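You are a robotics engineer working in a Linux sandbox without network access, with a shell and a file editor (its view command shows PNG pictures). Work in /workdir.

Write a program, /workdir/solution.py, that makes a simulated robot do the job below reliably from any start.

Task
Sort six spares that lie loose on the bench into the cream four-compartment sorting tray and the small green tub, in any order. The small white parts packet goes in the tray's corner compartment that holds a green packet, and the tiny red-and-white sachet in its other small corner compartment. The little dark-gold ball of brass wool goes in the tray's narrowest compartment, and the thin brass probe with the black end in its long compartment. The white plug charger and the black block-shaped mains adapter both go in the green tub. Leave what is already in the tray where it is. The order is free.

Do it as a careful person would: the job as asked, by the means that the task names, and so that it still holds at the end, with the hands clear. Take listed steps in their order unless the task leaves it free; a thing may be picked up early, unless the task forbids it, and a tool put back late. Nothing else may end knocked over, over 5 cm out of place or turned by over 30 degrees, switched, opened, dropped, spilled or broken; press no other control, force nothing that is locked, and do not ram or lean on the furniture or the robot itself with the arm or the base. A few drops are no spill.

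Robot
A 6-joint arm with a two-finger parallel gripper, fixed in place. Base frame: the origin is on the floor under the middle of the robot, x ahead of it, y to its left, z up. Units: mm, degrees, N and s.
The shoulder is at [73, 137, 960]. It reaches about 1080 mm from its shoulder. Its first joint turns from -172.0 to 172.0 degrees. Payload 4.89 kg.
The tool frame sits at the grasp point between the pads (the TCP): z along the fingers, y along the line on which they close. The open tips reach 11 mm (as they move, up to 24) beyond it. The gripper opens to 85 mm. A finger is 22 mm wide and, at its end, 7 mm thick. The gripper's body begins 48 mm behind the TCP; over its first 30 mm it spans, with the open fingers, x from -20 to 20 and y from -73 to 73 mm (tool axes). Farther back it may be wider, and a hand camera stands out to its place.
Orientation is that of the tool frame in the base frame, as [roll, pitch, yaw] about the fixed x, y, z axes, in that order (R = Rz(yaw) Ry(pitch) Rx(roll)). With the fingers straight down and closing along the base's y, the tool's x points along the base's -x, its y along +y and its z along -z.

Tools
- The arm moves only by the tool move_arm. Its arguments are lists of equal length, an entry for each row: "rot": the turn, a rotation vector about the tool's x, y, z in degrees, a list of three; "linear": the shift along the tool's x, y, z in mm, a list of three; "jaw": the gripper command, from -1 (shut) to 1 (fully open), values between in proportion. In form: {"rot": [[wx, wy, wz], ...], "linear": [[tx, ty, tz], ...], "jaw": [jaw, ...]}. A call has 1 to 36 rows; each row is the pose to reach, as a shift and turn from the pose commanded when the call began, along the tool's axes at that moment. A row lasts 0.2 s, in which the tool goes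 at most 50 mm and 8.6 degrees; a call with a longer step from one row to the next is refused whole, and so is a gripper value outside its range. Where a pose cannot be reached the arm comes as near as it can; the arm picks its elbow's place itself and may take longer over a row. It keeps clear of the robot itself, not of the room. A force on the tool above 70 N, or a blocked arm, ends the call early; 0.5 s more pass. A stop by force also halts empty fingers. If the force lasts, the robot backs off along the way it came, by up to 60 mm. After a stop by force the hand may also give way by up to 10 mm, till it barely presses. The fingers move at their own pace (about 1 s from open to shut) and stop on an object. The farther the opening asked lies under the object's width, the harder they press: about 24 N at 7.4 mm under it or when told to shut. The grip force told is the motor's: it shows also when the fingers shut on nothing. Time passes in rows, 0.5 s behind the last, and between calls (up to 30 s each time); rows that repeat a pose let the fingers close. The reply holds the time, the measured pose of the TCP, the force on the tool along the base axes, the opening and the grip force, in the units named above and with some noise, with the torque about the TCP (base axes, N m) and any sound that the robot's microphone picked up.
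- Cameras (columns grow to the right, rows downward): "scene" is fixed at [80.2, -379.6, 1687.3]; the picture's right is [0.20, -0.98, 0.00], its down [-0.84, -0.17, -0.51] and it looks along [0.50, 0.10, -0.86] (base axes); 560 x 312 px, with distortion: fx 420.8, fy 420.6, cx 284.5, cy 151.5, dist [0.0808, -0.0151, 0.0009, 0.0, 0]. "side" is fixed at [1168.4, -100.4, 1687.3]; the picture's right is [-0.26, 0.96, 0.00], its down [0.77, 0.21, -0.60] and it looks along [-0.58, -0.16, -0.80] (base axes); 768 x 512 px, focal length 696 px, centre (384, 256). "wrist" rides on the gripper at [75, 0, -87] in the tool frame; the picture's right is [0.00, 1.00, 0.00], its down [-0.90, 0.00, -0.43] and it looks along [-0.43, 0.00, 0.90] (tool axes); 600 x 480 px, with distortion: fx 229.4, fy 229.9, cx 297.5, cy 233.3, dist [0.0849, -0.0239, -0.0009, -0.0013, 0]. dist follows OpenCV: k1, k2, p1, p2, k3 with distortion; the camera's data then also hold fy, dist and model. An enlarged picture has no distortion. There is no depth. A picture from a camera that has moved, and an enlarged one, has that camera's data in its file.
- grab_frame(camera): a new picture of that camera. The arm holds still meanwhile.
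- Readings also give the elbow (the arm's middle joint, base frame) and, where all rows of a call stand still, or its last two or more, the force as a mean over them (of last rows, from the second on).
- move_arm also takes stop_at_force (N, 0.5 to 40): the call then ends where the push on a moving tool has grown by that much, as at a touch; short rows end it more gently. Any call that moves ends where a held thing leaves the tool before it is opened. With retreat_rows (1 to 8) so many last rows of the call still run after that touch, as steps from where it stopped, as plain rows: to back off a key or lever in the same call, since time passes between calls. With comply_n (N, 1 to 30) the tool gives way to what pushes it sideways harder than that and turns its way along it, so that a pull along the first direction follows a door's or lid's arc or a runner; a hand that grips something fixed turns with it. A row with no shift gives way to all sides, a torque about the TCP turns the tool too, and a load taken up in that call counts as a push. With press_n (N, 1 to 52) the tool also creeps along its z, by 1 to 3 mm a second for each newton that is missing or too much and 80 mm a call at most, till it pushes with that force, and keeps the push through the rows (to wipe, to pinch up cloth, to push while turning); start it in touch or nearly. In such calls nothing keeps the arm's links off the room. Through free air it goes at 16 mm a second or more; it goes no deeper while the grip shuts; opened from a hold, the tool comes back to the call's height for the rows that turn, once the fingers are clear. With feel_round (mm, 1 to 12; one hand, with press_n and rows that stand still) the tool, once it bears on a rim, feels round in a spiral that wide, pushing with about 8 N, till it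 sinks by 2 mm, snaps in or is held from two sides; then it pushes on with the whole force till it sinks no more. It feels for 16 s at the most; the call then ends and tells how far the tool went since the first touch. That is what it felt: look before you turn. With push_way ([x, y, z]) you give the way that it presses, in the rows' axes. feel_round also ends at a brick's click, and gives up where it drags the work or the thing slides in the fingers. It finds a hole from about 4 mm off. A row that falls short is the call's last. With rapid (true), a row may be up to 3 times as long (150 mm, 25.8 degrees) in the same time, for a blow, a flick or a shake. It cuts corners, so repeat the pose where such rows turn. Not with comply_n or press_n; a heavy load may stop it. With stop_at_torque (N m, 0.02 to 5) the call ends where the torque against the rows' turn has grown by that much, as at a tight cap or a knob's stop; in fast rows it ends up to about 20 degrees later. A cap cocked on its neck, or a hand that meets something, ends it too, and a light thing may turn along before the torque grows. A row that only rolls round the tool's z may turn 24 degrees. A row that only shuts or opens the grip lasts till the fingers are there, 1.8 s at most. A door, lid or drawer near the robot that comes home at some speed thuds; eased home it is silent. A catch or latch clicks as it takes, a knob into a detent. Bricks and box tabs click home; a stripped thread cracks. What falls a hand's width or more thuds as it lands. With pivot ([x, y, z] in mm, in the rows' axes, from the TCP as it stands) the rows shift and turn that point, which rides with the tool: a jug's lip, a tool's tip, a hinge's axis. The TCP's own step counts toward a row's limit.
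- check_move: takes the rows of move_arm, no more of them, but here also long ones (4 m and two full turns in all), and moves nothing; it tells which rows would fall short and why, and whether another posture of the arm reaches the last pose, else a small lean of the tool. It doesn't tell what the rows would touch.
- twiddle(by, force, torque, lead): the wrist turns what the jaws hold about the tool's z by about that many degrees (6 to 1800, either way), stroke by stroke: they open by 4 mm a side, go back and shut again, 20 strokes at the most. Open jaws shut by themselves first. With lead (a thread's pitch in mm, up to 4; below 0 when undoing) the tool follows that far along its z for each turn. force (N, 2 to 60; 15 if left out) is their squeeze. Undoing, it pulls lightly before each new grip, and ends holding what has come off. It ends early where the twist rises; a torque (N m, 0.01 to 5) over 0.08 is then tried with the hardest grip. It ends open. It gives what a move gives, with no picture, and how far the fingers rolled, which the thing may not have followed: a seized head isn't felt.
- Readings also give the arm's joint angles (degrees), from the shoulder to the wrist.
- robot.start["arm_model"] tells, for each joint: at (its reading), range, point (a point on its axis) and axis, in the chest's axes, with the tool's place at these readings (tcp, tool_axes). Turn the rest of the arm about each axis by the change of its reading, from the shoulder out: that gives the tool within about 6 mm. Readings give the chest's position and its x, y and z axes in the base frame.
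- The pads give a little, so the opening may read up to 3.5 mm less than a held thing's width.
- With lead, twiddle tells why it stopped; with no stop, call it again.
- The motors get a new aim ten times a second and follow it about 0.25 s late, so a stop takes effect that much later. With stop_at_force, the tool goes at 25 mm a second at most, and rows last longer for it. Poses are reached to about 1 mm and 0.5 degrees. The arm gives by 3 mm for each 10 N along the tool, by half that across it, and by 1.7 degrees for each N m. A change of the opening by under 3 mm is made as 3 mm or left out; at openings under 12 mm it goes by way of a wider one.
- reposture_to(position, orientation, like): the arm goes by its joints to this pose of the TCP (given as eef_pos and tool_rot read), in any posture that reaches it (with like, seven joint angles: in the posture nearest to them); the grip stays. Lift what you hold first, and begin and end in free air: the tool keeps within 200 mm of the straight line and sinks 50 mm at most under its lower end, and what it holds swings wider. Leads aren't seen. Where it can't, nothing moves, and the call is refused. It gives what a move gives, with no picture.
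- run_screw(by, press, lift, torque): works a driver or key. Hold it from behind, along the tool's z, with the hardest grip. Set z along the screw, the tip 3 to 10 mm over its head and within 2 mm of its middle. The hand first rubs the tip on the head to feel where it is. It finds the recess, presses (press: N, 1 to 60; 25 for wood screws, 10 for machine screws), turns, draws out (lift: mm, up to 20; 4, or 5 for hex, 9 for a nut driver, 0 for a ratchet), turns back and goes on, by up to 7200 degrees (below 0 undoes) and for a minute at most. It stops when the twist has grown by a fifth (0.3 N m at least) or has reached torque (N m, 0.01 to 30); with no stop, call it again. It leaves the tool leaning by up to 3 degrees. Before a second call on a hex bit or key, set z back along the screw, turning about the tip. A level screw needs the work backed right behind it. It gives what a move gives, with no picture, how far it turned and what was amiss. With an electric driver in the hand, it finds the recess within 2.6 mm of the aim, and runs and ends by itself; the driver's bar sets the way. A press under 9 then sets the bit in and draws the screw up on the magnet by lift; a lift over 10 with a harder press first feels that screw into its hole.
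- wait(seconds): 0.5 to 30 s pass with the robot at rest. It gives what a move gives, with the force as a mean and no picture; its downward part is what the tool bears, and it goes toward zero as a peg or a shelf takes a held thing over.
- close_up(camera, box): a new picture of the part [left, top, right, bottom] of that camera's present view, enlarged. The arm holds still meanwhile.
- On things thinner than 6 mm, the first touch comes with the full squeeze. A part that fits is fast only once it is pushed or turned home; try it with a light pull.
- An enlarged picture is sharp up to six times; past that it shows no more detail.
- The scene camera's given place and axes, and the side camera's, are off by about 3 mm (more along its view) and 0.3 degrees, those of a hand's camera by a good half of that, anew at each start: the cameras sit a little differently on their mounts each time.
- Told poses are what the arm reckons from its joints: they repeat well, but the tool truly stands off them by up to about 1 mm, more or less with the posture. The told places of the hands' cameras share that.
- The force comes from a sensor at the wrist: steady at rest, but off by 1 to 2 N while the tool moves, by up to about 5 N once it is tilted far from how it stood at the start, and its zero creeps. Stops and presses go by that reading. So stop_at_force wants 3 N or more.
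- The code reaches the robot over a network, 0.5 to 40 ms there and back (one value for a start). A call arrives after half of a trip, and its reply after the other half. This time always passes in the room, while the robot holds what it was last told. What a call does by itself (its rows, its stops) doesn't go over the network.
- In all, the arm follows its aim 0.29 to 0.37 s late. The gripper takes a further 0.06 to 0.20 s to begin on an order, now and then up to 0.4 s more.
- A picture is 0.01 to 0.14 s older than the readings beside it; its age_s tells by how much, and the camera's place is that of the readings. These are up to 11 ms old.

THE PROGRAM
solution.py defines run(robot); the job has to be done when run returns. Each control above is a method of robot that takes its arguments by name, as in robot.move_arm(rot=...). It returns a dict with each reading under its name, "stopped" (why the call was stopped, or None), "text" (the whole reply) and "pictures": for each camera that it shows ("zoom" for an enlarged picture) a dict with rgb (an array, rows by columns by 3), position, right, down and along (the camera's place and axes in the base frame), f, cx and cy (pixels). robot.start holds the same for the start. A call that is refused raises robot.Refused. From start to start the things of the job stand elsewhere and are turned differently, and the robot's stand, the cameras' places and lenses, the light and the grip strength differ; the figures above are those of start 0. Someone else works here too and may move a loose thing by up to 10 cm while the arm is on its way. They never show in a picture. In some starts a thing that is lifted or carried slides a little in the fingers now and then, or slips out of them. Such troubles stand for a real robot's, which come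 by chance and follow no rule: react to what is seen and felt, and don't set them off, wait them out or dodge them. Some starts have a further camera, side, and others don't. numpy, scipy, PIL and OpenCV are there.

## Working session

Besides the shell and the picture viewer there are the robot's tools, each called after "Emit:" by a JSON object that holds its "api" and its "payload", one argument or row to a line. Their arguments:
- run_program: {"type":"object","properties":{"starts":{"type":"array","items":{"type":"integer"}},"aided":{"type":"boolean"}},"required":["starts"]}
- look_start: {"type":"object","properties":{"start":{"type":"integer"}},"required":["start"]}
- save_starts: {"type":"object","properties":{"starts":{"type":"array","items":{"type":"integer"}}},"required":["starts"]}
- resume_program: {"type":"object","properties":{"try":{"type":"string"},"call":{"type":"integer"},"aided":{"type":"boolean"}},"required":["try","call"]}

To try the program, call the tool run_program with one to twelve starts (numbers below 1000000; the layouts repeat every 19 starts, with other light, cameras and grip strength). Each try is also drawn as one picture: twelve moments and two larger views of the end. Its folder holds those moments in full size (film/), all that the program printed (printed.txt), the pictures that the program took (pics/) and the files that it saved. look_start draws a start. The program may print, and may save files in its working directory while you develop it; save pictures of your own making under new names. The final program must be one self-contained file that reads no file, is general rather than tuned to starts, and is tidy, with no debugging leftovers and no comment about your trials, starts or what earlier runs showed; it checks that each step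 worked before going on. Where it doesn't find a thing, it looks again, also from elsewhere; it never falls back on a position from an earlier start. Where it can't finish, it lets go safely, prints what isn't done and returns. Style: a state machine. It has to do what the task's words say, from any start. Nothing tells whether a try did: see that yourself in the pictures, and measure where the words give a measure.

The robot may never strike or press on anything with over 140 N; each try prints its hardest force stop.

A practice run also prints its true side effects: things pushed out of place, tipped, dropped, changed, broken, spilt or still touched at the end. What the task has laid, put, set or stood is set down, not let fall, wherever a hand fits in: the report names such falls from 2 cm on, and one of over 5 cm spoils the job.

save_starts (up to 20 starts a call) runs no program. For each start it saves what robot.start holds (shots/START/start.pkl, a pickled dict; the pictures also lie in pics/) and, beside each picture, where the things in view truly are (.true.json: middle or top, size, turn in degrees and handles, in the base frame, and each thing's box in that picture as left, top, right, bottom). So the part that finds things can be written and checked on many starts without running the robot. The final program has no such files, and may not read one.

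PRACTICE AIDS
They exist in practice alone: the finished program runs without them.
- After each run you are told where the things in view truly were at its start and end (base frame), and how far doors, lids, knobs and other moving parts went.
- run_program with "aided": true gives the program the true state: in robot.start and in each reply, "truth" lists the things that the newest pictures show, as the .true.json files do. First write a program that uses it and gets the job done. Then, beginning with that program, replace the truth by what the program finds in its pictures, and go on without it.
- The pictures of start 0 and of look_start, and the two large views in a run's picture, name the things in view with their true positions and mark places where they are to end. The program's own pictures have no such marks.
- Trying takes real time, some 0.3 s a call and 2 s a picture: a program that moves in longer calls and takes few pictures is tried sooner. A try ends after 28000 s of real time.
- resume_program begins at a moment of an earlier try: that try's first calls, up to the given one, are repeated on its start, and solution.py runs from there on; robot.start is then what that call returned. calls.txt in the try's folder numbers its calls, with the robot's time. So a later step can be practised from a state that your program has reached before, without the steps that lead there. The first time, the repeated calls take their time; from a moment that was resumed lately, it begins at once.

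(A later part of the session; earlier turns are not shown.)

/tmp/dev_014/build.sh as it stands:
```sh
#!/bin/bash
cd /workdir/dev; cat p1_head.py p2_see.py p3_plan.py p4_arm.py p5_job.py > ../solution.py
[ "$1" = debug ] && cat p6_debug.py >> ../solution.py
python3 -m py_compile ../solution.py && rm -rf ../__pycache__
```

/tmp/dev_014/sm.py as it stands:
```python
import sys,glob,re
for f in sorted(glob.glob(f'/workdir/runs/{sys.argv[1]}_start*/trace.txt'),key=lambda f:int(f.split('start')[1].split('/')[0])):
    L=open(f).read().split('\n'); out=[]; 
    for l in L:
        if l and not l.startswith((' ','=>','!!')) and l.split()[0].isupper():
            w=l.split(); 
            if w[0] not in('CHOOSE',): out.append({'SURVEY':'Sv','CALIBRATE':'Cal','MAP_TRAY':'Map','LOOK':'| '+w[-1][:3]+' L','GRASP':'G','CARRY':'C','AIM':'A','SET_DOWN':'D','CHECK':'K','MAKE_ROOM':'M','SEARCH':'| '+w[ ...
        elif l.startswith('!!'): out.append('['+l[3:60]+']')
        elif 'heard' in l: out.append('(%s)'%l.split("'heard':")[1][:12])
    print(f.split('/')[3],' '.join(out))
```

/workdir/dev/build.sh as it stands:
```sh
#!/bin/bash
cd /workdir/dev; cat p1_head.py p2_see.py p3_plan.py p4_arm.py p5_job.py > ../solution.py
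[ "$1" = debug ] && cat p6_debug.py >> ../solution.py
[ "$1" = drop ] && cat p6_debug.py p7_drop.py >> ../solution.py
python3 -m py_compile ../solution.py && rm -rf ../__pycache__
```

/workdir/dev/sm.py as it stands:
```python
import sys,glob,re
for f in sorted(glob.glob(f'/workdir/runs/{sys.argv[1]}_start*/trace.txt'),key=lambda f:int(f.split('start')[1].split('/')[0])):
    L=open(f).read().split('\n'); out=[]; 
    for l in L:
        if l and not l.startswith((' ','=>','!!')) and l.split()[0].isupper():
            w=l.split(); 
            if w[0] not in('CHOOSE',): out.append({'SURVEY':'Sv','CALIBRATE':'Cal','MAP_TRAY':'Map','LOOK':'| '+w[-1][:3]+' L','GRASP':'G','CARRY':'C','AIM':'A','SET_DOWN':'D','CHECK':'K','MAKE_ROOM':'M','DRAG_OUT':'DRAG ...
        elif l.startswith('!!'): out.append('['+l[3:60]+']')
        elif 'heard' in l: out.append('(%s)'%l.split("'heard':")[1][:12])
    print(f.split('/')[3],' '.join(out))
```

```bash
cd /workdir; cat dev/p3_plan.py dev/p4_arm.py
```

```text
# ---------------------------------------------------------------- the tray and the tub

# The tray's own x runs along its length, and its y toward the three small compartments.
TRAY_INSIDE, TRAY_INSIDE_CORNER = np.array([112.0, 96.0]), 25.0
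DIVIDER_HEIGHT = 21.0
DIVIDERS = (((-112, -16.5), (112, -16.5)), ((-29.5, -16.5), (-29.5, 96)), ((26, -16.5), (26, 96)))
COMPARTMENTS = {                                # least x, least y, greatest x, greatest y
    "first corner": (-120, -14, -32, 104),
    "narrow": (-27, -14, 23.5, 104),
    "second corner": (28.5, -14, 120, 104),
    "long": (-120, -104, 120, -19),
}
CELL = 1.5
TRAY_PLAN = grid(np.arange(-123, 123.1, CELL), np.arange(-105, 105.1, CELL))
TUB_INSIDE = np.array([46.5, 33.5])             # half sizes, a little above its floor
CHARGER_TILT = 24.0


def room_in(compartment, points):
    """How far these points of the tray's frame lie inside a compartment's walls."""
    low, high = np.reshape(COMPARTMENTS[compartment], (2, 2))
    return -np.maximum(box_distance(points - (low + high) / 2, (high - low) / 2),
                       box_distance(points, TRAY_INSIDE, TRAY_INSIDE_CORNER))


def facing_dividers(view, tray):
    """The tray, turned the way round in which its dividers lie where the view shows them."""
    def evidence(turned):
        total = 0.0
        for start, end in np.array(DIVIDERS, float):
            across = np.linspace(-7, 7, 29)[:, None, None] * unit(bearing(end - start) + 90)
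            total += line_strength(view, turned, np.linspace(start, end, 40)[4:-4] + across, DIVIDER_HEIGHT)
        return total
    return max(tray, replace(tray, yaw=tray.yaw + 180), key=evidence)


def tray_contents(view, tray):
    """Which cells of the tray's plan are taken, and the compartment for each of its spares."""
    rgb = view.colours(tray, TRAY_PLAN, 4)
    warm, yellow = hues(cv2.GaussianBlur(rgb, (0, 0), 0.8))
    floor = np.max([room_in(name, TRAY_PLAN) for name in COMPARTMENTS], 0) > 2
    warmer, yellower = warm - np.median(warm[floor]), yellow - np.median(yellow[floor])
    taken = (warmer + yellower < -0.035) | (np.abs(warmer) + np.abs(yellower) > 0.11)
    taken |= rgb[..., 1] < 0.55 * np.median(rgb[floor][:, 1])
    taken = cv2.morphologyEx((taken & floor).astype(np.uint8), cv2.MORPH_CLOSE, np.ones((7, 7), np.uint8))
    taken = cv2.medianBlur(taken, 3) > 0
    green = {name: np.sum((warm < -0.3) & (room_in(name, TRAY_PLAN) > 0)) * CELL ** 2
             for name in ("first corner", "second corner")}
    without_green, with_green = sorted(green, key=green.get)
    if green[with_green] < 300:
        return taken, None
    return taken, {"packet": with_green, "sachet": without_green, "ball": "narrow", "probe": "long"}


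def hue_change(before, now, thing):
    """How much the part of the tray's floor behind a thing differs between two pairs of view and tray."""
    view, tray = now
    eye = view.position
    stretch = (eye[2] - BENCH - 4) / (eye[2] - thing.base - thing.size[2] / 2)
    behind = tray.to_own(eye[:2] + stretch * (thing.to_base(top_patch(thing)) - eye[:2]))
    first, second = (np.array(hues(view.colours(tray, behind, 4))) for view, tray in (before, now))
    return np.abs(second - first).sum(0).mean()


def footprint(thing):
    """Half the length and width that a thing covers, with its thin ends."""
    ends = {"probe": PROBE_ENDS, "charger": PRONG_LENGTH}.get(thing.name, 0.0)
    return np.array([thing.size[0] / 2 + ends, thing.size[1] / 2])


def free_spot(compartment, taken, thing, grasp):
    """Where in the tray's frame (xy, yaw) the thing and the fingers have the most room."""
    room = room_in(compartment, TRAY_PLAN).astype(np.float32)
    clear = cv2.distanceTransform((~taken | (room < 0)).astype(np.uint8), cv2.DIST_L2, 5) * CELL
    crowding = np.exp(-clear / 3).astype(np.float32)
    stencil = grid(*[np.arange(-36, 37) * CELL] * 2)
    hand_half = np.array([FINGER_WIDTH / 2, (grasp.width + RELEASE_PLAY) / 2 + FINGER_BACK])
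    best = np.inf, None, None
    for yaw in np.arange(0, 180, 7.5):
        own = stencil @ axes(yaw).T
        body = box_distance(own, footprint(thing), KINDS[thing.name].corner) < 0
        hand = box_distance(own, hand_half + [abs(grasp.along), 0]) < 0
        walls = cv2.erode(room, (body | hand).astype(np.uint8), borderValue=-10)
        cost = (np.maximum(2 - walls, 0) + 0.6 * np.exp(-np.maximum(walls, 0) / 4)
                + 2.0 * cv2.filter2D(crowding, -1, body / body.sum())
                + 0.8 * cv2.dilate(crowding, hand.astype(np.uint8))
                + 2.0 * cv2.filter2D(crowding, -1, hand / hand.sum()))
        cell = np.unravel_index(np.argmin(cost), cost.shape)
        if cost[cell] < best[0]:
            best = cost[cell], TRAY_PLAN[cell], float(yaw)
    return best[1:]


# ---------------------------------------------------------------- grasps

FINGER_WIDTH, FINGER_BACK = 22.0, 13.0
RELEASE_PLAY = 4.0      # how much wider than a thing the fingers open to let it go
DRAG_LENGTH = 28.0
THIN_SPARES = ("probe", "sachet")
GRIP_HEIGHT = {"adapter": 8.0, "charger": 8.0, "packet": 3.0, "ball": 2.5, "probe": 0.8, "sachet": 0.6}


def tip_reach(opening):
    """How far the finger tips stand beyond the TCP."""
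    return float(np.interp(opening, (0, 12, 25, 40, 55, 70, 85), (23.7, 23.9, 23.6, 22.3, 19.8, 16.0, 10.7)))


@dataclass(frozen=True)
class Grasp:
    heading: float      # the fingers close across this direction
    along: float        # how far from the thing's middle, along the heading
    width: float
    opening: float
    crosswise: bool     # it spans the thing's length, and so serves only to move it aside
    clearance: float
    cost: float


def raised_edges(thing):
    """Points (x, y, z) along the edges of a thing that a finger could strike."""
    length, width, height = thing.size
    kind = KINDS[thing.name]
    rings = [(0.0, height)]
    if kind.taper:
        rings += [(4.5, height), (4.5 + kind.taper / 3, height / 2), (3 + kind.taper, 5)]
    elif thing.name == "probe":
        length += 2 * PROBE_ENDS
    points = [at_height(thing.to_base(rounded_outline(length - 2 * inset, width - 2 * inset,
                                                      max(kind.corner - inset, 0.5), int(length / 3))[0]),
                        thing.base + level).reshape(-1, 3) for inset, level in rings]
    lines = []
    if thing.name == "tray":
        lines = [(start, end, DIVIDER_HEIGHT) for start, end in DIVIDERS]
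    elif thing.name == "charger":
        lines = [((length / 2, y), (length / 2 + PRONG_LENGTH, y), height / 2 + 2)
                 for y in (-PRONG_OFFSET - 2, 0, PRONG_OFFSET + 2)]
    points += [at_height(thing.to_base(np.linspace(start, end, 80)), thing.base + level)
               for start, end, level in lines]
    return np.vstack(points)


def hand_clearance(xy, heading, opening, tips, obstacles):
    """The least level distance from the obstacles to the hand, with its tips at this height."""
    above = obstacles[obstacles[:, 2] > tips]
    rise = above[:, 2] - tips
    half = np.c_[np.interp(rise, (36, 42), (FINGER_WIDTH / 2, 20)),
                 opening / 2 + np.interp(rise, (4, 6, 37, 45, 90), (7.5, FINGER_BACK, FINGER_BACK, 25, 45))]
    return box_distance((above[:, :2] - xy) @ axes(heading).T, half).min(initial=50.0)


def plan_grasp(thing, obstacles):
    """The grasp across the thing that keeps the fingers clear of what stands about it."""
    length, width, _ = thing.size
    if thing.name == "ball":
        ways = [(heading, 21.0, 7.0) for heading in np.arange(0, 180, 15.0)]
    else:
        ways = [(thing.yaw, width, length / 2 - 12)]
        if thing.name not in THIN_SPARES:
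            ways.append((thing.yaw + 90, length, width / 2 - 8))
    tips = thing.base + GRIP_HEIGHT[thing.name]
    near = obstacles[np.linalg.norm(obstacles[:, :2] - thing.xy, axis=1) < 130]
    grasps = []
    for (heading, span, spare), share, play in product(ways, (0, -0.5, 0.5, -1, 1), (8, 5, 3)):
        crosswise = span > width
        along = share * spare
        clear = hand_clearance(thing.xy + along * unit(heading), heading, span + 2 * play, tips, near)
        turn = abs(wrap(heading - bearing(thing.xy), 180))
        cost = (2 * max(3 - clear, 0) + 0.05 * max(10 - clear, 0) + 1.5 * abs(share)
                + 0.4 * (8 - play) + 5 * crosswise + 0.001 * turn)
        grasps.append(Grasp(heading, along, span, span + 2 * play, crosswise, clear, cost))
    return min(grasps, key=lambda grasp: grasp.cost)


def plan_drag(thing, obstacles):
    """Where the shut finger tips can stand on a thin thing, and the heading that leads into the open."""
    def room(heading):
        return np.linalg.norm(obstacles[:, :2] - thing.xy - DRAG_LENGTH * unit(heading), axis=1).min()

    heading = max(np.arange(0, 360, 15.0), key=room)
    for offset in np.arange(0, thing.size[1] / 2 + 7, 1.5):
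        xy = thing.xy + offset * unit(heading)
        if hand_clearance(xy, heading, 0, thing.base + thing.size[2], obstacles) > 2:
            break
    return xy, heading


def open_ground(views, near, obstacles):
    """The nearest place on the bench with room all round it, or None."""
    places = near + grid(*[np.arange(-200, 201, 10)] * 2).reshape(-1, 2)
    disc = np.vstack([radius * unit(np.arange(0, 360, 20.0)) for radius in (15, 35, 55)])
    bare = np.max([bench_share(view, places[:, None] + disc) for view in views], 0) > 0.93
    for place in sorted(places[bare], key=lambda place: np.linalg.norm(place - near)):
        if np.linalg.norm(obstacles[:, :2] - place, axis=1).min(initial=np.inf) > 55:
            return place
    return None


# ---------------------------------------------------------------- the arm

UPRIGHT = np.zeros(2)
TOUCH = 4.0             # the force at which a guarded move ends


class Slipped(Exception):
    """The held thing has left the fingers."""


class Blocked(Exception):
    """A move that should have been free was stopped."""


def attitude(heading, lean=UPRIGHT):
    """The tool's axes. It points down, tipped toward lean, with its camera behind the heading."""
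    turn = (Rotation.from_rotvec([lean[1], -lean[0], 0], degrees=True)
            * Rotation.from_euler("z", heading, degrees=True))
    return turn.as_matrix() @ np.diag([-1.0, 1.0, -1.0])


def wrist_heading(heading, xy, period=360.0):
    """Of the headings that do the same, the one that turns the wrist least at this place."""
    neutral = bearing(xy) - 12
    return neutral + wrap(heading - neutral, period)


class Arm:
    def __init__(self, robot):
        self.robot = robot
        self.reading = robot.start
        self.opening = 85.0
        self.held_width = None

    @property
    def position(self):
        return np.array(self.reading["eef_pos"], float)

    @property
    def axes(self):
        return Rotation.from_euler("xyz", self.reading["tool_rot"], degrees=True).as_matrix()

    @property
    def gap(self):
        return self.reading["finger_gap"]

    @property
    def squeeze(self):
        return self.reading["finger_force"]

    def holds(self, width):
        """Whether the fingers still press on a thing of this width."""
        return self.gap > 0.4 * width and self.squeeze > 0.5

    def posture(self):
        """The tool's heading, counted on through the wrist's range, and its lean."""
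        along = self.axes[:, 2]
        lean = np.degrees(np.arctan2(np.hypot(*along[:2]), -along[2])) * unit(bearing(along))
        heading = -bearing((attitude(0, lean).T @ self.axes)[:, 0] * [1, 1, 0])
        joints = self.reading["joint angles"]
        rough = joints[0] - joints[-1]
        return rough + wrap(heading - rough), lean

    def rows(self, poses):
        """The rows of a call that lead through these poses (position, axes)."""
        here, now = self.position, self.axes
        return {"rot": [Rotation.from_matrix(now.T @ turn).as_rotvec(degrees=True).tolist() for _, turn in poses],
                "linear": [(now.T @ (position - here)).tolist() for position, _ in poses],
                "jaw": [self.opening / 42.5 - 1] * len(poses)}

    def reaches(self, position, lean=UPRIGHT):
        """Whether the arm gets there without being fully stretched."""
        beyond = position + 10 * np.append(unit(bearing(position)), 0)
        reply = self.robot.check_move(**self.rows([(beyond, attitude(bearing(position), lean))]))
        return "would fall short" not in reply["text"]

    def move(self, position, heading=None, lean=None, opening=None, step=40.0, guarded=False, **how):
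        """Moves in a straight line. Tells whether a guarded move ended at a touch."""
        start, (first_heading, first_lean) = self.position, self.posture()
        shift = np.asarray(position, float) - start
        turn = 0.0 if heading is None else heading - first_heading
        tip = UPRIGHT if lean is None else lean - first_lean
        if opening is not None:
            self.opening = float(np.clip(opening, 0, 85))
        if guarded:
            how["stop_at_force"] = TOUCH
        count = int(np.ceil(max(np.linalg.norm(shift) / step, (abs(turn) + np.linalg.norm(tip)) / 7, 0.5)))
        for shares in np.array_split(np.arange(1, count + 1) / count, 1 + max(count // 35, int(abs(turn) // 140))):
            poses = [(start + share * shift, attitude(first_heading + share * turn, first_lean + share * tip))
                     for share in np.append(shares, shares[-1])]
            self.reading = self.robot.move_arm(**self.rows(poses), **how)
            stopped = self.reading["stopped"]
            if self.held_width is not None and ("left" in str(stopped) or not self.holds(self.held_width)):
                raise Slipped
            if stopped and guarded:
                return True
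            if stopped:
                raise Blocked(stopped)
        return False

    def to_height(self, z, **how):
        return self.move(np.append(self.position[:2], z), **how)

    def travel(self, position, heading, lean=UPRIGHT, opening=None):
        """Goes to a pose in free air, and first straight up if it stands among the things."""
        clear = min(position[2], BENCH + 90)
        if self.position[2] < clear - 2:
            self.to_height(clear)
        self.move(position, heading, lean, opening)

    def settle(self, position, heading, lean=UPRIGHT):
        """Takes out what is left of the error after a long move."""
        if np.linalg.norm(self.position - position) > 1.0:
            self.move(position, heading, lean)

    def lower(self, position, heading, lean, step):
        """Goes down till something is touched. A touch counts when it is felt again in the same place."""
        last_touch = np.inf
        while self.move(position, heading, lean, step=step, guarded=True):
            height = self.position[2]
            if height < position[2] + 6 or last_touch - height < 1.0:
                return True
            last_touch, step = height, min(step, 1.2)
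        return False

    def stand(self, count, **how):
        self.reading = self.robot.move_arm(**self.rows([(self.position, self.axes)] * count), **how)

    def grip(self, opening):
        """Sets the fingers and waits till they stand."""
        self.held_width = None
        self.opening = float(np.clip(opening, 0, 85))
        for _ in range(3):
            before = self.gap
            self.stand(3)
            if abs(self.gap - self.opening) < 1.5 or abs(self.gap - before) < 0.5 or self.squeeze > 15:
                break

    def pinch(self, width, hardest):
        """Takes a flat thing with a few newtons, as a full squeeze pops it out, and tries the hold."""
        for _ in range(3):
            self.grip(width + 4.5)
            self.stand(5, press_n=2)
            self.opening = width - 1.0
            self.stand(8, press_n=2)
            on_bench_top = self.position
            self.to_height(on_bench_top[2] + 5, step=2)
            lifted = self.squeeze
            self.reading = self.robot.wait(seconds=2)
            if min(lifted, self.squeeze) > 1.8 and max(lifted, self.squeeze) < hardest:
                return True
            if self.gap < self.opening + 0.3 and not self.holds(width):
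                break
            self.move(on_bench_top, step=2)
        return False
```

```bash
cd /workdir; sed -n 1,330p dev/p5_job.py
```

```text
# ---------------------------------------------------------------- the job

CAMERA_BEHIND = 75.0                # the camera rides this far behind the TCP's axis
CLOSE_BOX = [150, 10, 450, 250]     # parts of its picture that the fingers leave free
TRAY_BOX = [120, 0, 480, 250]
TUB_SPARES = ("adapter", "charger")
MOST_TRIES = 10                     # grasps for one spare
MOST_SEARCHES = 6                   # searches for one thing
MOST_STEPS = 500


class State(Enum):
    SURVEY = auto()
    CALIBRATE = auto()
    MAP_TRAY = auto()
    CHOOSE = auto()
    SEARCH = auto()
    LOOK = auto()
    DRAG_OUT = auto()
    GRASP = auto()
    CARRY = auto()
    AIM = auto()
    SET_DOWN = auto()
    CHECK = auto()
    MAKE_ROOM = auto()
    RECOVER = auto()
    FINAL_CHECK = auto()
    FINISH = auto()


@dataclass(frozen=True)
class Hold:
    """A thing in the fingers: its middle in the tool's frame, and its yaw from the tool's heading."""
    thing: Thing
    grasp: Grasp
    middle: np.ndarray
    turn: float


class Job:
    """The state machine. Each state is the method of its name, and returns the next state."""

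    def __init__(self, robot):
        self.robot = robot
        self.arm = Arm(robot)
        self.white = white_balance(robot.start["pictures"]["wrist"])
        self.camera_shift = np.zeros(3)                 # the camera's mounting error, in the tool's frame
        self.wide_views = []
        self.sightings = {name: [] for name in KINDS}   # where each thing may be, best first
        self.refuted = {name: [] for name in KINDS}     # where a close look has not found it
        self.tray = self.tub = None
        self.untouched_tray = None                      # a view of it from before the job, and its place
        self.taken = self.compartment = None            # the tray's full cells; each spare's compartment
        self.sorted = {}                                # the spares that were seen in their places
        self.tries = dict.fromkeys(SPARES, 0)
        self.searches = dict.fromkeys(KINDS, 0)
        self.last_place = {}
        self.bumps = []                                 # where a spare lay, and where the fingers then stuck
        self.name = self.hold = self.goal = None        # the spare in work, its hold and where it goes
        self.hindrances = 0                             # how often it has met something on its way down

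    def run(self):
        state = State.SURVEY
        for _ in range(MOST_STEPS):
            if state is State.FINISH:
                break
            try:
                state = getattr(self, state.name.lower())()
            except (Slipped, Blocked, self.robot.Refused) as trouble:
                print(f"{state.name}: {type(trouble).__name__} {trouble}")
                state = State.FINISH if state is State.RECOVER else State.RECOVER
        self.finish()

    # -------- looking

    def snap(self, box=None):
        if box is None:
            picture = self.robot.grab_frame(camera="wrist")["pictures"]["wrist"]
        else:
            picture = self.robot.close_up(camera="wrist", box=box)["pictures"]["zoom"]
        return View(picture, self.white, self.arm.axes @ self.camera_shift, self.hold is not None)

    def look_at(self, xy, height, heading, ahead, box=None, lean=UPRIGHT):
        """A view from a height over the bench, with xy so far ahead of the point under the camera."""
        position = at_height(xy + (CAMERA_BEHIND - ahead) * unit(heading), BENCH + height)
        for _ in range(20):
            if np.hypot(*position[:2]) < 750 or self.arm.reaches(position, lean):
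                break
            position[:2] -= 15 * unit(bearing(position))
        self.arm.travel(position, wrist_heading(heading, position), lean, None if self.hold else 85)
        return self.snap(box)

    def wide_look(self, xy, names, height=330, tipped=0.0):
        """Looks over the bench from above a place and notes where the named things may be."""
        outward = bearing(xy)
        view = self.look_at(xy, height, outward, 0, lean=tipped * unit(outward))
        self.wide_views.append(view)
        for name in names:
            found = find(view, name, xy + 80 * unit(outward), 1.35 * height, least=0.5, possible=self.may_lie)
            found = [self.weighed(view, thing) for thing in found if thing.score > 0.85 or on_bench(view, thing)]
            self.sightings[name] = distinct(self.sightings[name] + found)

    def may_lie(self, view, thing):
        """A loose thing has bench about it, or lies near where it last was."""
        if thing.name in SPARES and self.compartment and self.container_of(thing):
            return False
        return on_bench(view, thing) or np.linalg.norm(thing.xy - self.last_place.get(thing.name, np.inf)) < 130

    def weighed(self, view, thing):
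        """The sighting, trusted less if it is seen aslant, in clutter, or where a close look has failed."""
        slant = np.linalg.norm(thing.xy - view.position[:2]) / (view.position[2] - BENCH)
        trust = np.interp(slant, (0.7, 1.7), (1, 0.6)) * (0.5 if self.is_refuted(thing) else 1)
        if thing.name in SPARES:
            trust *= np.interp(bench_about(view, thing), (0, 0.75), (0.6, 1))
        return replace(thing, score=thing.score * trust)

    def sweep(self, names, shift=0.0):
        """Looks over the bench, fanning out from where the scene camera aims, till all are clearly seen."""
        scene = self.robot.start["pictures"]["scene"]
        aim = scene["position"] + scene["along"] * (BENCH - scene["position"][2]) / scene["along"][2]
        far, near = (690, 10), (480, 0)
        for (radius, tipped), side in ((far, 9), (far, -9), (near, -9), (near, 9), (far, -26), (far, 26),
                                       (near, 30), (near, -30)):
            self.wide_look(radius * unit(bearing(aim) + side + shift), names, tipped=tipped)
            names = [name for name in names if not self.sightings[name] or self.sightings[name][0].score < 0.8]
            if not names:
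                break

    def refit(self, view, container, radius=130):
        """The tray or the tub as this view shows it, at or near its known place, or None."""
        found = [fit(view, container, whole=False)]
        if found[0].score < 0.75:
            found = find(view, container.name, container.xy, radius)
        if not found:
            return None
        return replace(found[0], yaw=container.yaw + wrap(found[0].yaw - container.yaw, 180))

    def view_of(self, container):
        """Looks into the tray or the tub; gives the view and where the container now is (or None)."""
        for attempt in range(3):
            heading = wrist_heading(container.yaw + 90, container.xy, 180)
            if container.name == "tray":
                view = self.look_at(container.xy, 200, heading, 35 + 20 * attempt, TRAY_BOX)
            else:
                view = self.look_at(container.xy, 115, heading, 20 + 15 * attempt, CLOSE_BOX)
            found = self.refit(view, container)
            if found is not None and np.linalg.norm(found.xy - container.xy) < 20:
                return view, found
            if found is None:
                self.sightings[container.name] = []
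                self.wide_look(container.xy - 70 * unit(bearing(container.xy) + 60 * (attempt - 1)), [container.name])
                found = next(iter(self.sightings[container.name]), container)
            container = replace(found, yaw=container.yaw + wrap(found.yaw - container.yaw, 180))
        return view, None

    def inspect(self, container):
        """Measures the tray or the tub anew and gives the view into it."""
        view, found = self.view_of(container)
        if found is not None:
            setattr(self, container.name, found)
            for name, thing in self.sorted.items():
                if self.home_of(name) is found:
                    self.sorted[name] = replace(thing, xy=found.to_base(container.to_own(thing.xy)),
                                                yaw=thing.yaw + found.yaw - container.yaw)
        return view

    def find_inside(self, view, name, container):
        """The best sighting of a spare in the tray or the tub, where it may also lie on something, or None."""
        def put_there(view, thing):
            if self.container_of(thing) is not container:
                return False
            return container is self.tub or hue_change(self.untouched_tray, (view, container), thing) > 0.045

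        best, radius = None, np.hypot(*container.size[:2]) / 2
        for base in (FLOOR, FLOOR + 9, FLOOR + 20):
            for thing in find(view, name, container.xy, radius, base, least=0.5, possible=put_there):
                if best is None or thing.score > best.score + 0.1:
                    best = thing
            if best is not None and best.score > 0.8:
                break
        return best

    def find_near(self, view, guess):
        """The spare of a sighting as a close view shows it, there or near by, or None."""
        container = self.container_of(guess)
        if container is not None:
            return self.find_inside(view, guess.name, container)
        found = find(view, guess.name, guess.xy, 110, possible=lambda view, thing: not self.container_of(thing))
        return next((thing for thing in found if thing.score > 0.85 or on_bench(view, thing)
                     or np.linalg.norm(thing.xy - guess.xy) < 15), None)

    def note_neighbours(self, view, xy):
        """Brings up to date what is known of the other loose spares in a close view."""
        for name in SPARES:
            if name != self.name and name not in self.sorted:
                found = find(view, name, xy, 100, least=0.85, possible=lambda view, thing: not self.container_of(thing))
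                if found:
                    self.confirm(found[0])

    # -------- what is known

    def confirm(self, thing):
        """Takes a close sighting for the only one of its spare, and of its place."""
        for name in SPARES:
            self.sightings[name] = [other for other in self.sightings[name]
                                    if np.linalg.norm(other.xy - thing.xy) > 15]
        self.sightings[thing.name], self.last_place[thing.name] = [thing], thing.xy

    def is_refuted(self, thing):
        return any(np.linalg.norm(thing.xy - place) < 20 for place in self.refuted[thing.name])

    def home_of(self, name):
        return self.tub if name in TUB_SPARES else self.tray

    def container_of(self, thing):
        for container in (self.tray, self.tub):
            if box_distance(container.to_own(thing.xy), np.array(container.size[:2]) / 2) < 0:
                return container
        return None

    def in_place(self, thing):
        """Whether a spare lies wholly within the walls that it belongs in."""
        ends = thing.to_base(np.array([[-0.4, 0], [0, 0], [0.4, 0]]) * thing.size[0])
        if thing.name in TUB_SPARES:
            return box_distance(self.tub.to_own(ends), TUB_INSIDE).max() < 0
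        return room_in(self.compartment[thing.name], self.tray.to_own(ends)).min() > 0

    def obstacles(self, thing):
        """Points on all that may be in the fingers' way about a spare."""
        others = [self.tray, self.tub] + [self.sorted.get(name) or next(iter(self.sightings[name]), None)
                                          for name in SPARES if name != thing.name]
        bumps = [points for xy, points in self.bumps if np.linalg.norm(xy - thing.xy) < 5]
        return np.vstack([raised_edges(other) for other in others if other is not None] + bumps)

    def best_grasp(self, name):
        thing = self.sightings[name][0]
        return plan_grasp(thing, self.obstacles(thing))

    def adapter_side(self):
        """The direction along the tub toward the adapter's end, which is the far one unless it lies otherwise."""
        way = unit(self.tub.yaw)
        adapter = self.sorted.get("adapter")
        toward = self.tub.xy if adapter is None else adapter.xy - self.tub.xy + 3 * unit(bearing(self.tub.xy))
        return way if way @ toward > 0 else -way

    def room_for_charger(self):
        """How far from the tub's middle, toward the adapter's end, the adapter begins."""
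        adapter, way = self.sorted.get("adapter"), self.adapter_side()
        if adapter is None:
            return TUB_INSIDE[0]
        half = np.abs(axes(adapter.yaw) @ way) @ (np.array(adapter.size[:2]) / 2)
        return (adapter.xy - self.tub.xy) @ way - half

    # -------- states: getting to know the bench

    def survey(self):
        if self.arm.position[2] < BENCH + 310:
            self.arm.to_height(BENCH + 310)
        while not (self.sightings["tray"] and self.sightings["tub"]):
            if self.searches["tray"] == 3:
                return State.FINISH
            self.sweep(list(KINDS), shift=(0, 8, -8)[self.searches["tray"]])
            self.searches["tray"] += 1
        self.tray, self.tub = self.sightings["tray"][0], self.sightings["tub"][0]
        return State.CALIBRATE

    def calibrate(self):
        """Finds the camera's mounting error from how the tub seems to move as the hand goes round it."""
        _, tub = self.view_of(self.tub)
        if tub is None:
            self.sightings["tub"] = []
            return State.SURVEY
        for _ in range(2):
            equations, places = [], []
            for turn, ahead in ((-80, 10), (0, 60), (0, 0), (80, 10)):
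                view = self.look_at(tub.xy, 125, bearing(tub.xy) + turn, ahead, CLOSE_BOX)
                found = self.refit(view, tub)
                if found is not None:
                    tub = found
                    slant = (tub.xy - view.position[:2]) / (view.position[2] - BENCH - tub.size[2])
                    equations.append(np.c_[np.eye(2), -np.c_[np.eye(2), slant] @ self.arm.axes])
                    places.append(tub.xy)
            if len(places) == 4:
                matrix, seen = np.vstack(equations), np.concatenate(places)
                answer = np.linalg.lstsq(matrix, seen, rcond=None)[0]
                if np.abs(matrix @ answer - seen).max() < 1.5 and np.abs(answer[2:]).max() < 13:
                    self.camera_shift = self.camera_shift + answer[2:]
                    tub = replace(tub, xy=answer[:2])
                    break
        self.tub = tub
        return State.MAP_TRAY

    def map_tray(self):
        view, tray = self.view_of(self.tray)
        if tray is not None:
            self.tray = facing_dividers(view, tray)
            self.untouched_tray = view, self.tray
            self.taken, self.compartment = tray_contents(view, self.tray)
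        if self.compartment is None:
            self.sightings["tray"] = []
            return State.SURVEY
        return State.CHOOSE

    # -------- states: one spare

    def choose(self):
        """Takes the spare that lies freest. The adapter goes into the tub before the charger."""
        left = [name for name in SPARES if name not in self.sorted and self.tries[name] < MOST_TRIES
                and (self.sightings[name] or self.searches[name] < MOST_SEARCHES)]
        if not left:
            return State.FINAL_CHECK
        unseen = [name for name in left if not self.sightings[name] and self.searches[name] < 3]
        if "adapter" in left and "charger" in left:
            left.remove("charger")
        seen = [name for name in left if self.sightings[name]]
        if unseen or not seen:
            self.name = (unseen or left)[0]
            return State.SEARCH
        self.name = min(seen, key=lambda name: int(self.best_grasp(name).cost) + self.tries[name] // 2)
        return State.LOOK

    def search(self):
        """Looks for a spare about its last place, in the containers, and then all over the bench."""
        name, round_ = self.name, self.searches[self.name]
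        self.searches[name] += 1
        if name in self.last_place:
            place = self.last_place[name]
            for side in (90, -90):
                stand = place - 50 * unit(bearing(place)) + 50 * unit(bearing(place) + side + 50 * round_)
                self.wide_look(stand, [name], height=220)
```

```bash
cd /workdir; sed -n 331,621p dev/p5_job.py; cat dev/p6_debug.py
```

```text
                if self.sightings[name] and self.sightings[name][0].score > 0.8:
                    return State.CHOOSE
        for container in ("tub", "tray") if name in TUB_SPARES else ("tray", "tub"):
            view = self.inspect(getattr(self, container))
            thing = self.find_inside(view, name, getattr(self, container))
            if thing is not None and not self.is_refuted(thing):
                self.sightings[name] = [thing]
                return State.CHOOSE
        self.sweep([name], shift=(4, -4, 0)[round_ % 3])
        return State.CHOOSE

    def look(self):
        """Measures the chosen spare from close by, in the hand's shade where the bench does not glare."""
        name = self.name
        guess = first_guess = self.sightings[name][0]
        for turn, ahead in ((0, 35), (0, 55), (70, 35), (-70, 20)):
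            heading = bearing(guess.xy) if name == "ball" else wrist_heading(guess.yaw, guess.xy, 180)
            view = self.look_at(guess.xy, 92, heading + turn, ahead, CLOSE_BOX)
            self.note_neighbours(view, guess.xy)
            thing = self.find_near(view, guess)
            if thing is not None and np.linalg.norm(thing.xy - guess.xy) < 25:
                self.confirm(thing)
                if self.in_place(thing):
                    return State.CHECK
                cramped = name in THIN_SPARES and thing.base == BENCH and self.best_grasp(name).clearance < 0
                return State.DRAG_OUT if cramped and self.tries[name] < MOST_TRIES - 2 else State.GRASP
            guess = thing or guess
        self.refuted[name].append(first_guess.xy)
        self.sightings[name] = [thing for thing in self.sightings[name] if thing is not first_guess]
        return State.CHOOSE

    def drag_out(self):
        """Draws a thin spare out of a tight place, with the shut finger tips on its top."""
        arm, thing = self.arm, self.sightings[self.name][0]
        self.tries[self.name] += 1
        xy, way = plan_drag(thing, self.obstacles(thing))
        heading, top = wrist_heading(way, xy, 180), BENCH + thing.size[2] + tip_reach(0)
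        arm.move(at_height(xy, BENCH + 75), heading, UPRIGHT, opening=0)
        arm.grip(0)
        arm.settle(at_height(xy, BENCH + 75), heading)
        if not arm.lower(at_height(xy, top + 5), heading, UPRIGHT, step=3.5):
            arm.lower(at_height(xy, top - 4), heading, UPRIGHT, step=1.0)
            arm.move(arm.position + np.append(DRAG_LENGTH * unit(way), 0), step=2.5, press_n=3)
            self.sightings[self.name] = [replace(thing, xy=thing.xy + 0.7 * DRAG_LENGTH * unit(way))]
        arm.to_height(BENCH + 90, step=15)
        return State.LOOK

    def grasp(self):
        arm, name = self.arm, self.name
        thing, grasp = self.sightings[name][0], self.best_grasp(name)
        self.tries[name] += 1
        xy = thing.xy + grasp.along * unit(grasp.heading)
        heading = wrist_heading(grasp.heading, xy, 180)
        low = thing.base + GRIP_HEIGHT[name] + tip_reach(grasp.width)
        lean = self.lean_for(at_height(xy, BENCH + 75))
        xy = xy - np.radians(lean) * 20
        arm.move(at_height(xy, BENCH + 75), heading, lean, grasp.opening)
        arm.settle(at_height(xy, BENCH + 75), heading, lean)
        touched = (arm.lower(at_height(xy, low + 5), heading, lean, step=3.5)
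                   or arm.lower(at_height(xy, low - 4 * (name in THIN_SPARES)), heading, lean, step=1.2))
        tips = arm.position[2] - tip_reach(grasp.opening)
        padding = 5 if self.container_of(thing) else 0
        if touched and tips > thing.base + padding + thing.size[2] / 2:
            print(f"a finger came down on something beside the {name}")
            fingers = xy + np.outer([-1, 1], (grasp.opening / 2 + 3) * unit(heading + 90))
            self.bumps.append((thing.xy, at_height(fingers, tips)))
            arm.to_height(BENCH + 90)
            return State.CHOOSE
        if name == "sachet":
            taken = arm.pinch(grasp.width, hardest=12 if self.tries[name] < 4 else 19)
        else:
            if touched:
                arm.to_height(arm.position[2] + tip_reach(grasp.width) - tip_reach(grasp.opening) + 0.5)
            arm.grip(0)
            taken = grasp.width - 5 < arm.gap < grasp.width + 3
        if not taken:
            print(f"the fingers shut to {arm.gap:.1f} mm, not on the {name}")
            arm.grip(max(grasp.opening, arm.gap + 6))
            arm.to_height(BENCH + 90)
            return State.CHOOSE
        middle = arm.axes.T @ (at_height(thing.xy, thing.base + thing.size[2] / 2) - arm.position)
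        turn = 0.0 if name == "ball" else wrap(thing.yaw - heading)
        self.hold = Hold(thing, grasp, middle * [1, 0, 1], turn)
        arm.held_width = grasp.width
        self.sightings[name], self.hindrances = [], 0
        return State.CARRY

    def lean_for(self, position):
        """The least outward lean with which the hand reaches a place."""
        for tipped in range(0, 21, 3):
            lean = tipped * unit(bearing(position))
            if np.hypot(*position[:2]) < 800 or self.arm.reaches(position, lean):
                break
        return lean

    def plan_goal(self):
        """Where the held spare is to lie: its middle's xy, the tool's heading and lean, and the floor."""
        hold, name, lean = self.hold, self.name, UPRIGHT
        if hold.grasp.crosswise:
            xy = open_ground(self.wide_views, hold.thing.xy, self.obstacles(hold.thing))
            return (hold.thing.xy if xy is None else xy), self.arm.posture()[0], lean, BENCH
        if name == "adapter":
            way = self.adapter_side()
            xy = self.tub.xy + 9 * way
            heading = wrist_heading(bearing(way) + 90, xy, 180)
        elif name == "charger":
            # The tub is too short for both to lie flat, so the prongs go up on to the adapter.
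            way, free = self.adapter_side(), self.room_for_charger()
            xy = self.tub.xy + way * min((free - TUB_INSIDE[0]) / 2, -9)
            heading = wrist_heading(bearing(way) - hold.turn, xy)
            lean = way * np.interp(free, (-10, 3, 25, 30), (55, CHARGER_TILT, CHARGER_TILT, 0))
        else:
            spot, yaw = free_spot(self.compartment[name], self.taken, hold.thing, hold.grasp)
            xy = self.tray.to_base(spot)
            heading = wrist_heading(self.tray.yaw + yaw, xy, 180)
            lean = self.lean_for(at_height(xy, BENCH + 70))
        return xy, heading, lean, FLOOR

    def tool_position(self, xy, bottom, heading, lean):
        """Where the TCP is when the held thing's middle is over xy and its lowest point at this height."""
        turn, (length, width, height) = attitude(heading, lean), self.hold.thing.size
        core = np.array([length, width, height]) / 2 - min(KINDS[self.name].bevel, height / 2)
        if self.hold.grasp.crosswise:
            core = core[[1, 0, 2]]
        drop = np.abs(turn[2]) @ core + min(KINDS[self.name].bevel, height / 2)
        return at_height(xy, bottom + drop) - turn @ self.hold.middle

    def carry(self):
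        """Carries the spare low over the bench, and in over the near side of the tray."""
        arm, name = self.arm, self.name
        self.goal = xy, heading, lean, floor = self.plan_goal()
        start = self.hold.thing.xy
        gate = xy
        if floor == FLOOR and name not in TUB_SPARES:
            along = np.clip(self.tray.to_own(xy)[0], -75, 65)
            gate = self.tray.to_base([along, self.tray.size[1] / 2 + 45])
            if self.container_of(self.hold.thing) is self.tray:
                gate = start
        route = np.linspace(start, gate, 30)
        over_tub = box_distance(self.tub.to_own(route), np.array(self.tub.size[:2]) / 2).min() < 60
        bottom = BENCH + (49 if over_tub else 38)
        arm.to_height(arm.position[2] + bottom - self.hold.thing.base, step=20)
        if gate is not xy:
            arm.move(self.tool_position(gate, bottom, heading, UPRIGHT), heading, UPRIGHT, step=30)
            bottom = BENCH + 38
        level = UPRIGHT if name == "charger" else lean
        arm.move(self.tool_position(xy, bottom, heading, level), heading, level, step=30)
        return State.AIM if floor == FLOOR else State.SET_DOWN

    def aim(self):
        """Over the container: makes sure of where that stands, and of how the spare sits in the fingers."""
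        arm, hold, view = self.arm, self.hold, self.snap()
        if self.name not in ("ball", "sachet"):
            middle = arm.position + arm.axes @ hold.middle
            held = replace(hold.thing, xy=middle[:2], yaw=arm.posture()[0] + hold.turn,
                           base=middle[2] - hold.thing.size[2] / 2)
            slide = slide_in_hand(view, held)
            if abs(slide) > 3:
                self.hold = replace(hold, middle=hold.middle + [-slide * unit(hold.turn)[0], 0, 0])
        if self.hindrances or not stands_as_known(view, self.home_of(self.name)):
            self.inspect(self.home_of(self.name))
            self.goal = xy, heading, lean, _ = self.plan_goal()
            arm.move(self.tool_position(xy, BENCH + 49, heading, lean), heading, lean, step=30)
        return State.SET_DOWN

    def set_down(self):
        """Lowers the spare till it rests, lets it go and draws the hand back."""
        arm, name = self.arm, self.name
        xy, heading, lean, floor = self.goal
        above = self.tool_position(xy, floor + (42 if name in TUB_SPARES else 32), heading, lean)
        rest = self.tool_position(xy, floor, heading, lean)
        arm.move(above, heading, lean)
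        arm.settle(above, heading, lean)
        if not arm.lower(rest + [0, 0, 8], heading, lean, step=3.0):
            arm.lower(rest - [0, 0, 4], heading, lean, step=1.0)
        if floor == FLOOR and arm.position[2] > rest[2] + 16 and self.tries[name] < MOST_TRIES:
            print(f"the {name} met something on its way down")
            self.tries[name] += 1
            self.hindrances += 1
            arm.move(above)
            arm.move(self.tool_position(xy, BENCH + 49, heading, UPRIGHT), heading, UPRIGHT)
            return State.AIM if self.hindrances < 2 else State.RECOVER
        thing = self.hold.thing
        self.let_go()
        if floor == BENCH:
            self.sightings[name] = [replace(thing, xy=xy, base=BENCH)]
            return State.LOOK
        return State.CHECK

    def let_go(self):
        arm = self.arm
        self.last_place[self.name] = arm.position[:2]
        arm.grip(max(self.hold.grasp.width + RELEASE_PLAY, 14))
        self.hold = None
        arm.move(arm.position - 45 * arm.axes[:, 2], step=8)

    def check(self):
        """Looks whether the spare lies in its place."""
        name = self.name
        for _ in range(2):
            view = self.inspect(self.home_of(name))
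            thing = self.find_inside(view, name, self.home_of(name))
            if thing is not None:
                break
        if thing is None or not self.in_place(thing):
            print(f"the {name} is not seen in its place")
            self.tries[name] += thing is None
            self.sightings[name] = [] if thing is None else [thing]
            return State.CHOOSE
        self.sorted[name], self.sightings[name] = thing, []
        if name == "adapter" and "charger" not in self.sorted and self.tries[name] < MOST_TRIES:
            far_end = self.room_for_charger() + 2 * np.abs(axes(thing.yaw) @ self.adapter_side()) @ footprint(thing)
            if far_end < TUB_INSIDE[0] - 4:
                return State.MAKE_ROOM
        return State.CHOOSE

    def make_room(self):
        """Slides the adapter to the tub's end with the shut fingers."""
        arm, adapter, way = self.arm, self.sorted["adapter"], self.adapter_side()
        self.tries["adapter"] += 1
        face = self.room_for_charger()
        depth = 2 * np.abs(axes(adapter.yaw) @ way) @ footprint(adapter)
        across = np.clip((adapter.xy - self.tub.xy) @ unit(bearing(way) + 90), -12, 12) * unit(bearing(way) + 90)
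        begin = self.tub.xy + across + way * max(face - FINGER_BACK - 5, FINGER_BACK + 2 - TUB_INSIDE[0])
        end = self.tub.xy + across + way * (TUB_INSIDE[0] - depth - FINGER_BACK)
        heading, low = wrist_heading(bearing(way) + 90, begin, 180), FLOOR + 4 + tip_reach(0)
        arm.travel(at_height(begin, BENCH + 75), heading, opening=0)
        arm.grip(0)
        if not arm.lower(at_height(begin, low), heading, UPRIGHT, step=3.5):
            arm.move(at_height(end, low), heading, UPRIGHT, step=1.5, guarded=True)
            arm.move(arm.position - np.append(4 * way, 0))
        arm.to_height(BENCH + 90, step=15)
        del self.sorted["adapter"]
        return State.CHECK

    # -------- states: trouble and the end

    def recover(self):
        """After a slip or a hindered move: lays down what is still held, and rises to look again."""
        arm = self.arm
        arm.held_width = None
        arm.stand(2)
        if self.hold is not None and arm.holds(self.hold.grasp.width):
            self.lay_down()
        else:
            if self.hold is not None:
                self.last_place[self.name], self.searches[self.name], self.hold = arm.position[:2], 0, None
            arm.grip(arm.gap + 5)
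        arm.to_height(max(arm.position[2] + 10, BENCH + 100), step=15)
        return State.CHOOSE if self.compartment else State.SURVEY

    def lay_down(self):
        """Puts the held spare back where it was taken from."""
        arm, thing = self.arm, self.hold.thing
        heading = wrist_heading(thing.yaw - self.hold.turn, thing.xy)
        above = self.tool_position(thing.xy, BENCH + 49, heading, UPRIGHT)
        arm.to_height(max(arm.position[2], above[2]), step=15)
        arm.move(above, heading, UPRIGHT, step=30)
        arm.lower(self.tool_position(thing.xy, BENCH - 3, heading, UPRIGHT), heading, UPRIGHT, step=1.5)
        self.let_go()
        self.sightings[self.name] = [thing]

    def final_check(self):
        """Looks once more whether all that was sorted still lies in its place."""
        missing = []
        for names in (TUB_SPARES, tuple(self.compartment)):
            view = self.inspect(self.home_of(names[0]))
            for name in (name for name in names if name in self.sorted):
                thing = self.find_inside(view, name, self.home_of(name))
                if thing is None or not self.in_place(thing):
                    missing.append(name)
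        for name in missing:
            self.sightings[name] = [self.sorted.pop(name)]
            self.tries[name] += 1
        return State.CHOOSE if missing else State.FINISH

    def finish(self):
        try:
            if self.hold is not None:
                self.arm.held_width = None
                self.lay_down()
            if self.arm.position[2] < BENCH + 150:
                self.arm.to_height(BENCH + 150)
        except (Blocked, self.robot.Refused) as trouble:
            print(f"could not draw back: {trouble}")
        left = [name for name in SPARES if name not in self.sorted]
        print(f"not done: {', '.join(left)}" if left else "all six spares are sorted")


def run(robot):
    Job(robot).run()


# ---- development wrapper
import pickle, time, traceback
_TN={'charger':'plug charger','adapter':'mains adapter','probe':'brass probe','ball':'brass wool ball','sachet':'paste sachet','packet':'narrow parts packet'}
class _Spy:
    def __init__(s,r): s.r=r; s.start=r.start; s.Refused=r.Refused; s.T={t['name']:t for t in r.start.get('truth',[])}; s.lines=[]; s.pics=[]; s.job=None; s.state=''; s.n=0
    def __getattr__(s,name):
        def call(**k):
            r=getattr(s.r,name)(**k); s.n+=1
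            s.T.update({t['name']:t for t in r.get('truth',[])})
            j=s.job
            if name=='move_arm':
                t=s.T.get(_TN.get(j.name),{}); rel=''
                if t and j.hold is not None:
                    R=Rotation.from_euler('xyz',r['tool_rot'],degrees=True).as_matrix(); rel=' inhand %s tilt %s'%((R.T@(np.array(t['centre'])-r['eef_pos'])).round(0),t['tilt'])
                s.lines.append('  %d t%.0f mv%d%s %s g%.1f/%.1fN F%s%s %s'%(s.n,r['clock'],len(k['jaw']),'G' if 'stop_at_force' in k else 'P' if 'press_n' in k else '',r['eef_pos'],r['finger_gap'],r['finger_force'],r['ft_force'],rel,(r['stopped'] or '')[:110]+' '+str({a:b for a,b in r.items() if 'sound' in a or 'hear' in a} or '')))
            elif name=='wait': s.lines.append('  %d wait g%.1f/%.1fN'%(s.n,r['finger_gap'],r['finger_force']))
            elif name=='check_move': s.lines.append('  %d check %s'%(s.n,r['text'][:70]))
            else:
                p=dict(list(r['pictures'].values())[0]); p['rgb']=cv2.imencode('.png',p['rgb'])[1]
                s.pics.append(dict(n=s.n,state=s.state,name=j.name,pic=p,truth=dict(s.T),pose=(j.arm.position,j.arm.axes),shift=j.arm.axes@j.camera_shift,hold=j.hold is not None,white=j.white))
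                s.lines.append('  %d pic %d'%(s.n,len(s.pics)-1))
            return r
        return call
def _f(t): return None if t is None else '%s(%.1f,%.1f,y%.0f,h%d,b%d,s%.2f)'%(t.name,*t.xy,t.yaw,t.size[2],t.base,t.score)
def run(robot):
    global print
    spy=_Spy(robot); job=Job(spy); spy.job=job; real=print
    def say(*a): spy.lines.append('!! '+' '.join(map(str,a)))
    print=say
    def hook(name):
        f=getattr(job,name)
        def g():
            spy.state=name; t0=time.process_time(); spy.lines.append('%s %s'%(name.upper(),job.name))
            r=f(); x=''
            if name=='survey': x=' '.join(' '.join(map(_f,v)) or n+':none' for n,v in job.sightings.items())
            if name=='calibrate': x='%s %s'%(job.camera_shift.round(1),_f(job.tub))
            if name=='map_tray': x='%s %s'%(_f(job.tray),job.compartment)
            if name in('look','search'): t=spy.T.get(_TN[job.name],{}); x='%s true %s %s'%([_f(t) for t in job.sightings[job.name]],t.get('centre'),t.get('yaw'))
            if name=='grasp' and job.hold: g_=job.hold.grasp; x='along %.0f open %.0f cross %s cost %.1f mid %s'%(g_.along,g_.opening,g_.crosswise,g_.cost,job.hold.middle.round(1))
            if name=='carry': x=str([np.round(v,1).tolist() for v in job.goal])
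            if name=='aim': x='mid %s'%job.hold.middle.round(1)
            if name=='check': t=spy.T.get(_TN[job.name],{}); x='%s true %s %s t%s; %s %s'%(_f(job.sorted.get(job.name)),t.get('centre'),t.get('yaw'),t.get('tilt'),_f(job.tub),_f(job.tray))
            if x: spy.lines.append('=> %s [cpu %.1f]'%(x,time.process_time()-t0))
            return r
        setattr(job,name,g)
    for st in State:
        if hasattr(job,st.name.lower()): hook(st.name.lower())
    try: job.run()
    except Exception: say(traceback.format_exc())
    print=real
    open('trace.txt','w').write('\n'.join(spy.lines)+'\n'); pickle.dump(spy.pics,open('pics.pkl','wb'))
    print('; '.join(l[3:] for l in spy.lines if l.startswith('!!'))[-700:])
```

```bash
cd /workdir; dev/build.sh debug; python3 dev/sm.py 016 2>/dev/null | head -20; grep -n -A12 "^LOOK packet\|^SEARCH packet" runs/016_start56/trace.txt | cut -c1-200 | head -90; head -c 1500 <(grep "=>" runs/016_start56/trace.txt | head -1)
```

```text
016_start54 Sv Cal Map | ada L G C A D K M K | cha L G C A D K | pac L G C A D K | sac L G [the fingers shut to 15.5 mm, not on the sachet] | sac L G C [DROP sachet [ 17. 113.]] [CARRY: Slipped ] RECOVER | sac SEARCH | pro L G C [DROP probe [ 16. 111.]] [CARRY: Slipped ] RECOVER | pro SEARCH | bal L G C A D K | sac L DRAG | sac L G C A D K | pro L DRAG | pro L G C A D K FINAL_CHECK FINISH [all six spares are sorted]
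016_start55 Sv Cal Map | ada L G C A D K M K | cha L G C [CARRY: Slipped ] RECOVER | cha SEARCH | pac L G C [DROP packet [ 36. 114.]] [CARRY: Slipped ] RECOVER | pac SEARCH | pac L G C A D K | sac L G C [DROP sachet [ 52. 117.]] [CARRY: Slipped ] RECOVER | sac SEARCH | pro L G C A D K | bal L G C A D K | sac L DRAG | sac L G C A D K | cha L K FINAL_CHECK FINISH [all six spares are sorted]
016_start56 Sv Cal Map | ada L G C A D K M K | cha L G C A D K | pac L | sac L G C [DROP sachet [ 43. 123.]] [CARRY: Slipped ] RECOVER | sac SEARCH | sac L G C A D K | pro L G C [DROP probe [-64. 112.]] [CARRY: Slipped ] RECOVER | pro SEARCH | pro L G C A D K | bal L G C A D K | pac L | pac SEARCH | pac L G C A D K FINAL_CHECK FINISH [all six spares are sorted]
116:LOOK packet
117-  82 t126 mv14 [404.4, -285.0, 842.4] g84.8/0.1N F[0.6, 0.9, -0.1]  
118-  83 pic 19
119-  84 t128 mv2 [409.6, -266.0, 842.4] g84.8/0.1N F[0.1, 0.1, 0.0]  
120-  85 pic 20
121-  86 t131 mv12 [447.2, -266.3, 842.0] g84.8/0.1N F[-0.6, 0.7, -0.2]  
122-  87 pic 21
123-  88 t136 mv21 [357.1, -256.9, 842.0] g84.8/0.1N F[0.2, 0.2, 0.0]  
124-  89 pic 22
125-=> ['packet(626.6,-449.0,y184,h17,b750,s0.40)'] true [475.0, -295.0, 759.0] -101.0 [cpu 1.7]
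126-CHOOSE packet
127-LOOK sachet
128-  90 t141 mv18 [621.2, -367.7, 840.7] g84.8/0.1N F[-0.6, 0.3, -0.1]  
--
297:LOOK packet
298-  200 check every row is in reach
299-  201 t334 mv10 [666.6, -445.9, 842.8] g85.3/0.0N F[-0.6, 0.8, -0.2]  
300-  202 pic 36
301-  203 check every row is in reach
302-  204 t336 mv2 [646.4, -448.4, 841.8] g85.3/0.1N F[0.0, 1.0, -0.5]  
303-  205 pic 37
304-  206 check every row is in reach
305-  207 t339 mv12 [638.2, -410.3, 841.9] g85.3/0.1N F[-0.4, 0.0, -0.1]  
306-  208 pic 38
307-  209 check every row is in reach
308-  210 t344 mv21 [648.4, -499.7, 841.7] g85.3/0.1N F[-0.1, 1.8, -0.2]  
309-  211 pic 39
--
312:SEARCH packet
313-  212 check every row is in reach
314-  213 t346 mv5 [746.6, -493.3, 949.8] g85.3/0.0N F[-0.7, 0.9, -0.7]  
315-  214 pic 40
316-  215 check every row is in reach
317-  216 t349 mv13 [853.1, -75.2, 864.8] g85.3/0.0N F[-0.6, 0.2, -0.1]  
318-  217 pic 41
319-  218 check every row is in reach
320-  219 t352 mv8 [753.5, -133.3, 1080.9] g85.3/0.0N F[-0.3, 0.7, -0.5]  
321-  220 pic 42
322-  221 check every row is in reach
323-  222 t354 mv7 [675.4, -360.4, 1080.4] g85.3/0.1N F[-0.1, 0.5, 0.0]  
324-  223 pic 43
--
329:LOOK packet
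330-  226 t360 mv12 [466.1, -334.9, 841.8] g85.3/0.1N F[0.0, 0.8, 0.5]  
331-  227 pic 45
332-=> ['packet(475.3,-295.3,y79,h17,b750,s1.00)'] true [475.0, -295.0, 759.0] -101.0 [cpu 0.1]
333-GRASP packet
334-  228 t361 mv3 [475.4, -294.6, 825.3] g52.4/0.1N F[-0.5, -0.1, 0.0]  
335-  229 t365 mv14G [475.4, -295.4, 780.8] g52.4/0.0N F[-0.4, 1.0, 0.0]  
336-  230 t366 mv6G [475.2, -295.8, 775.8] g52.4/0.0N F[-1.0, 1.0, 0.4]  
337-  231 t368 mv3 [475.2, -295.8, 776.0] g36.0/34.3N F[-0.6, 0.9, 0.8]  
338-=> along 0 open 52 cross False cost 0.1 mid [ 0.5  0.  17.5] [cpu 0.0]
339-CARRY packet
340-  232 t370 mv3 [475.2, -295.5, 813.1] g36.0/35.2N F[-0.2, 0.5, -0.3] inhand [ 1. -0. 17.] tilt 0  
341-  233 t372 mv8 [573.9, -385.1, 814.7] g36.0/34.9N F[-0.2, 0.9, -0.2] inhand [ 0.  0. 18.] tilt 1  
=> tray(722.2,-462.9,y36,h25,b750,s1.00) tub(817.0,-34.8,y45,h40,b750,s0.90) adapter(555.1,-118.6,y95,h26,b750,s0.97) charger(595.6,-51.6,y132,h24,b750,s0.88) packet(412.0,-246.4,y81,h17,b750,s0.94) packet(626.6,-449.0,y184,h17,b750,s0.40) sachet(595.5,-336.5,y129,h5,b750,s1.00) probe(696.2,-144.3,y135,h8,b750,s1.00) ball(576.4,-254.0,y1,h21,b750,s1.00) [cpu 8.1]
```

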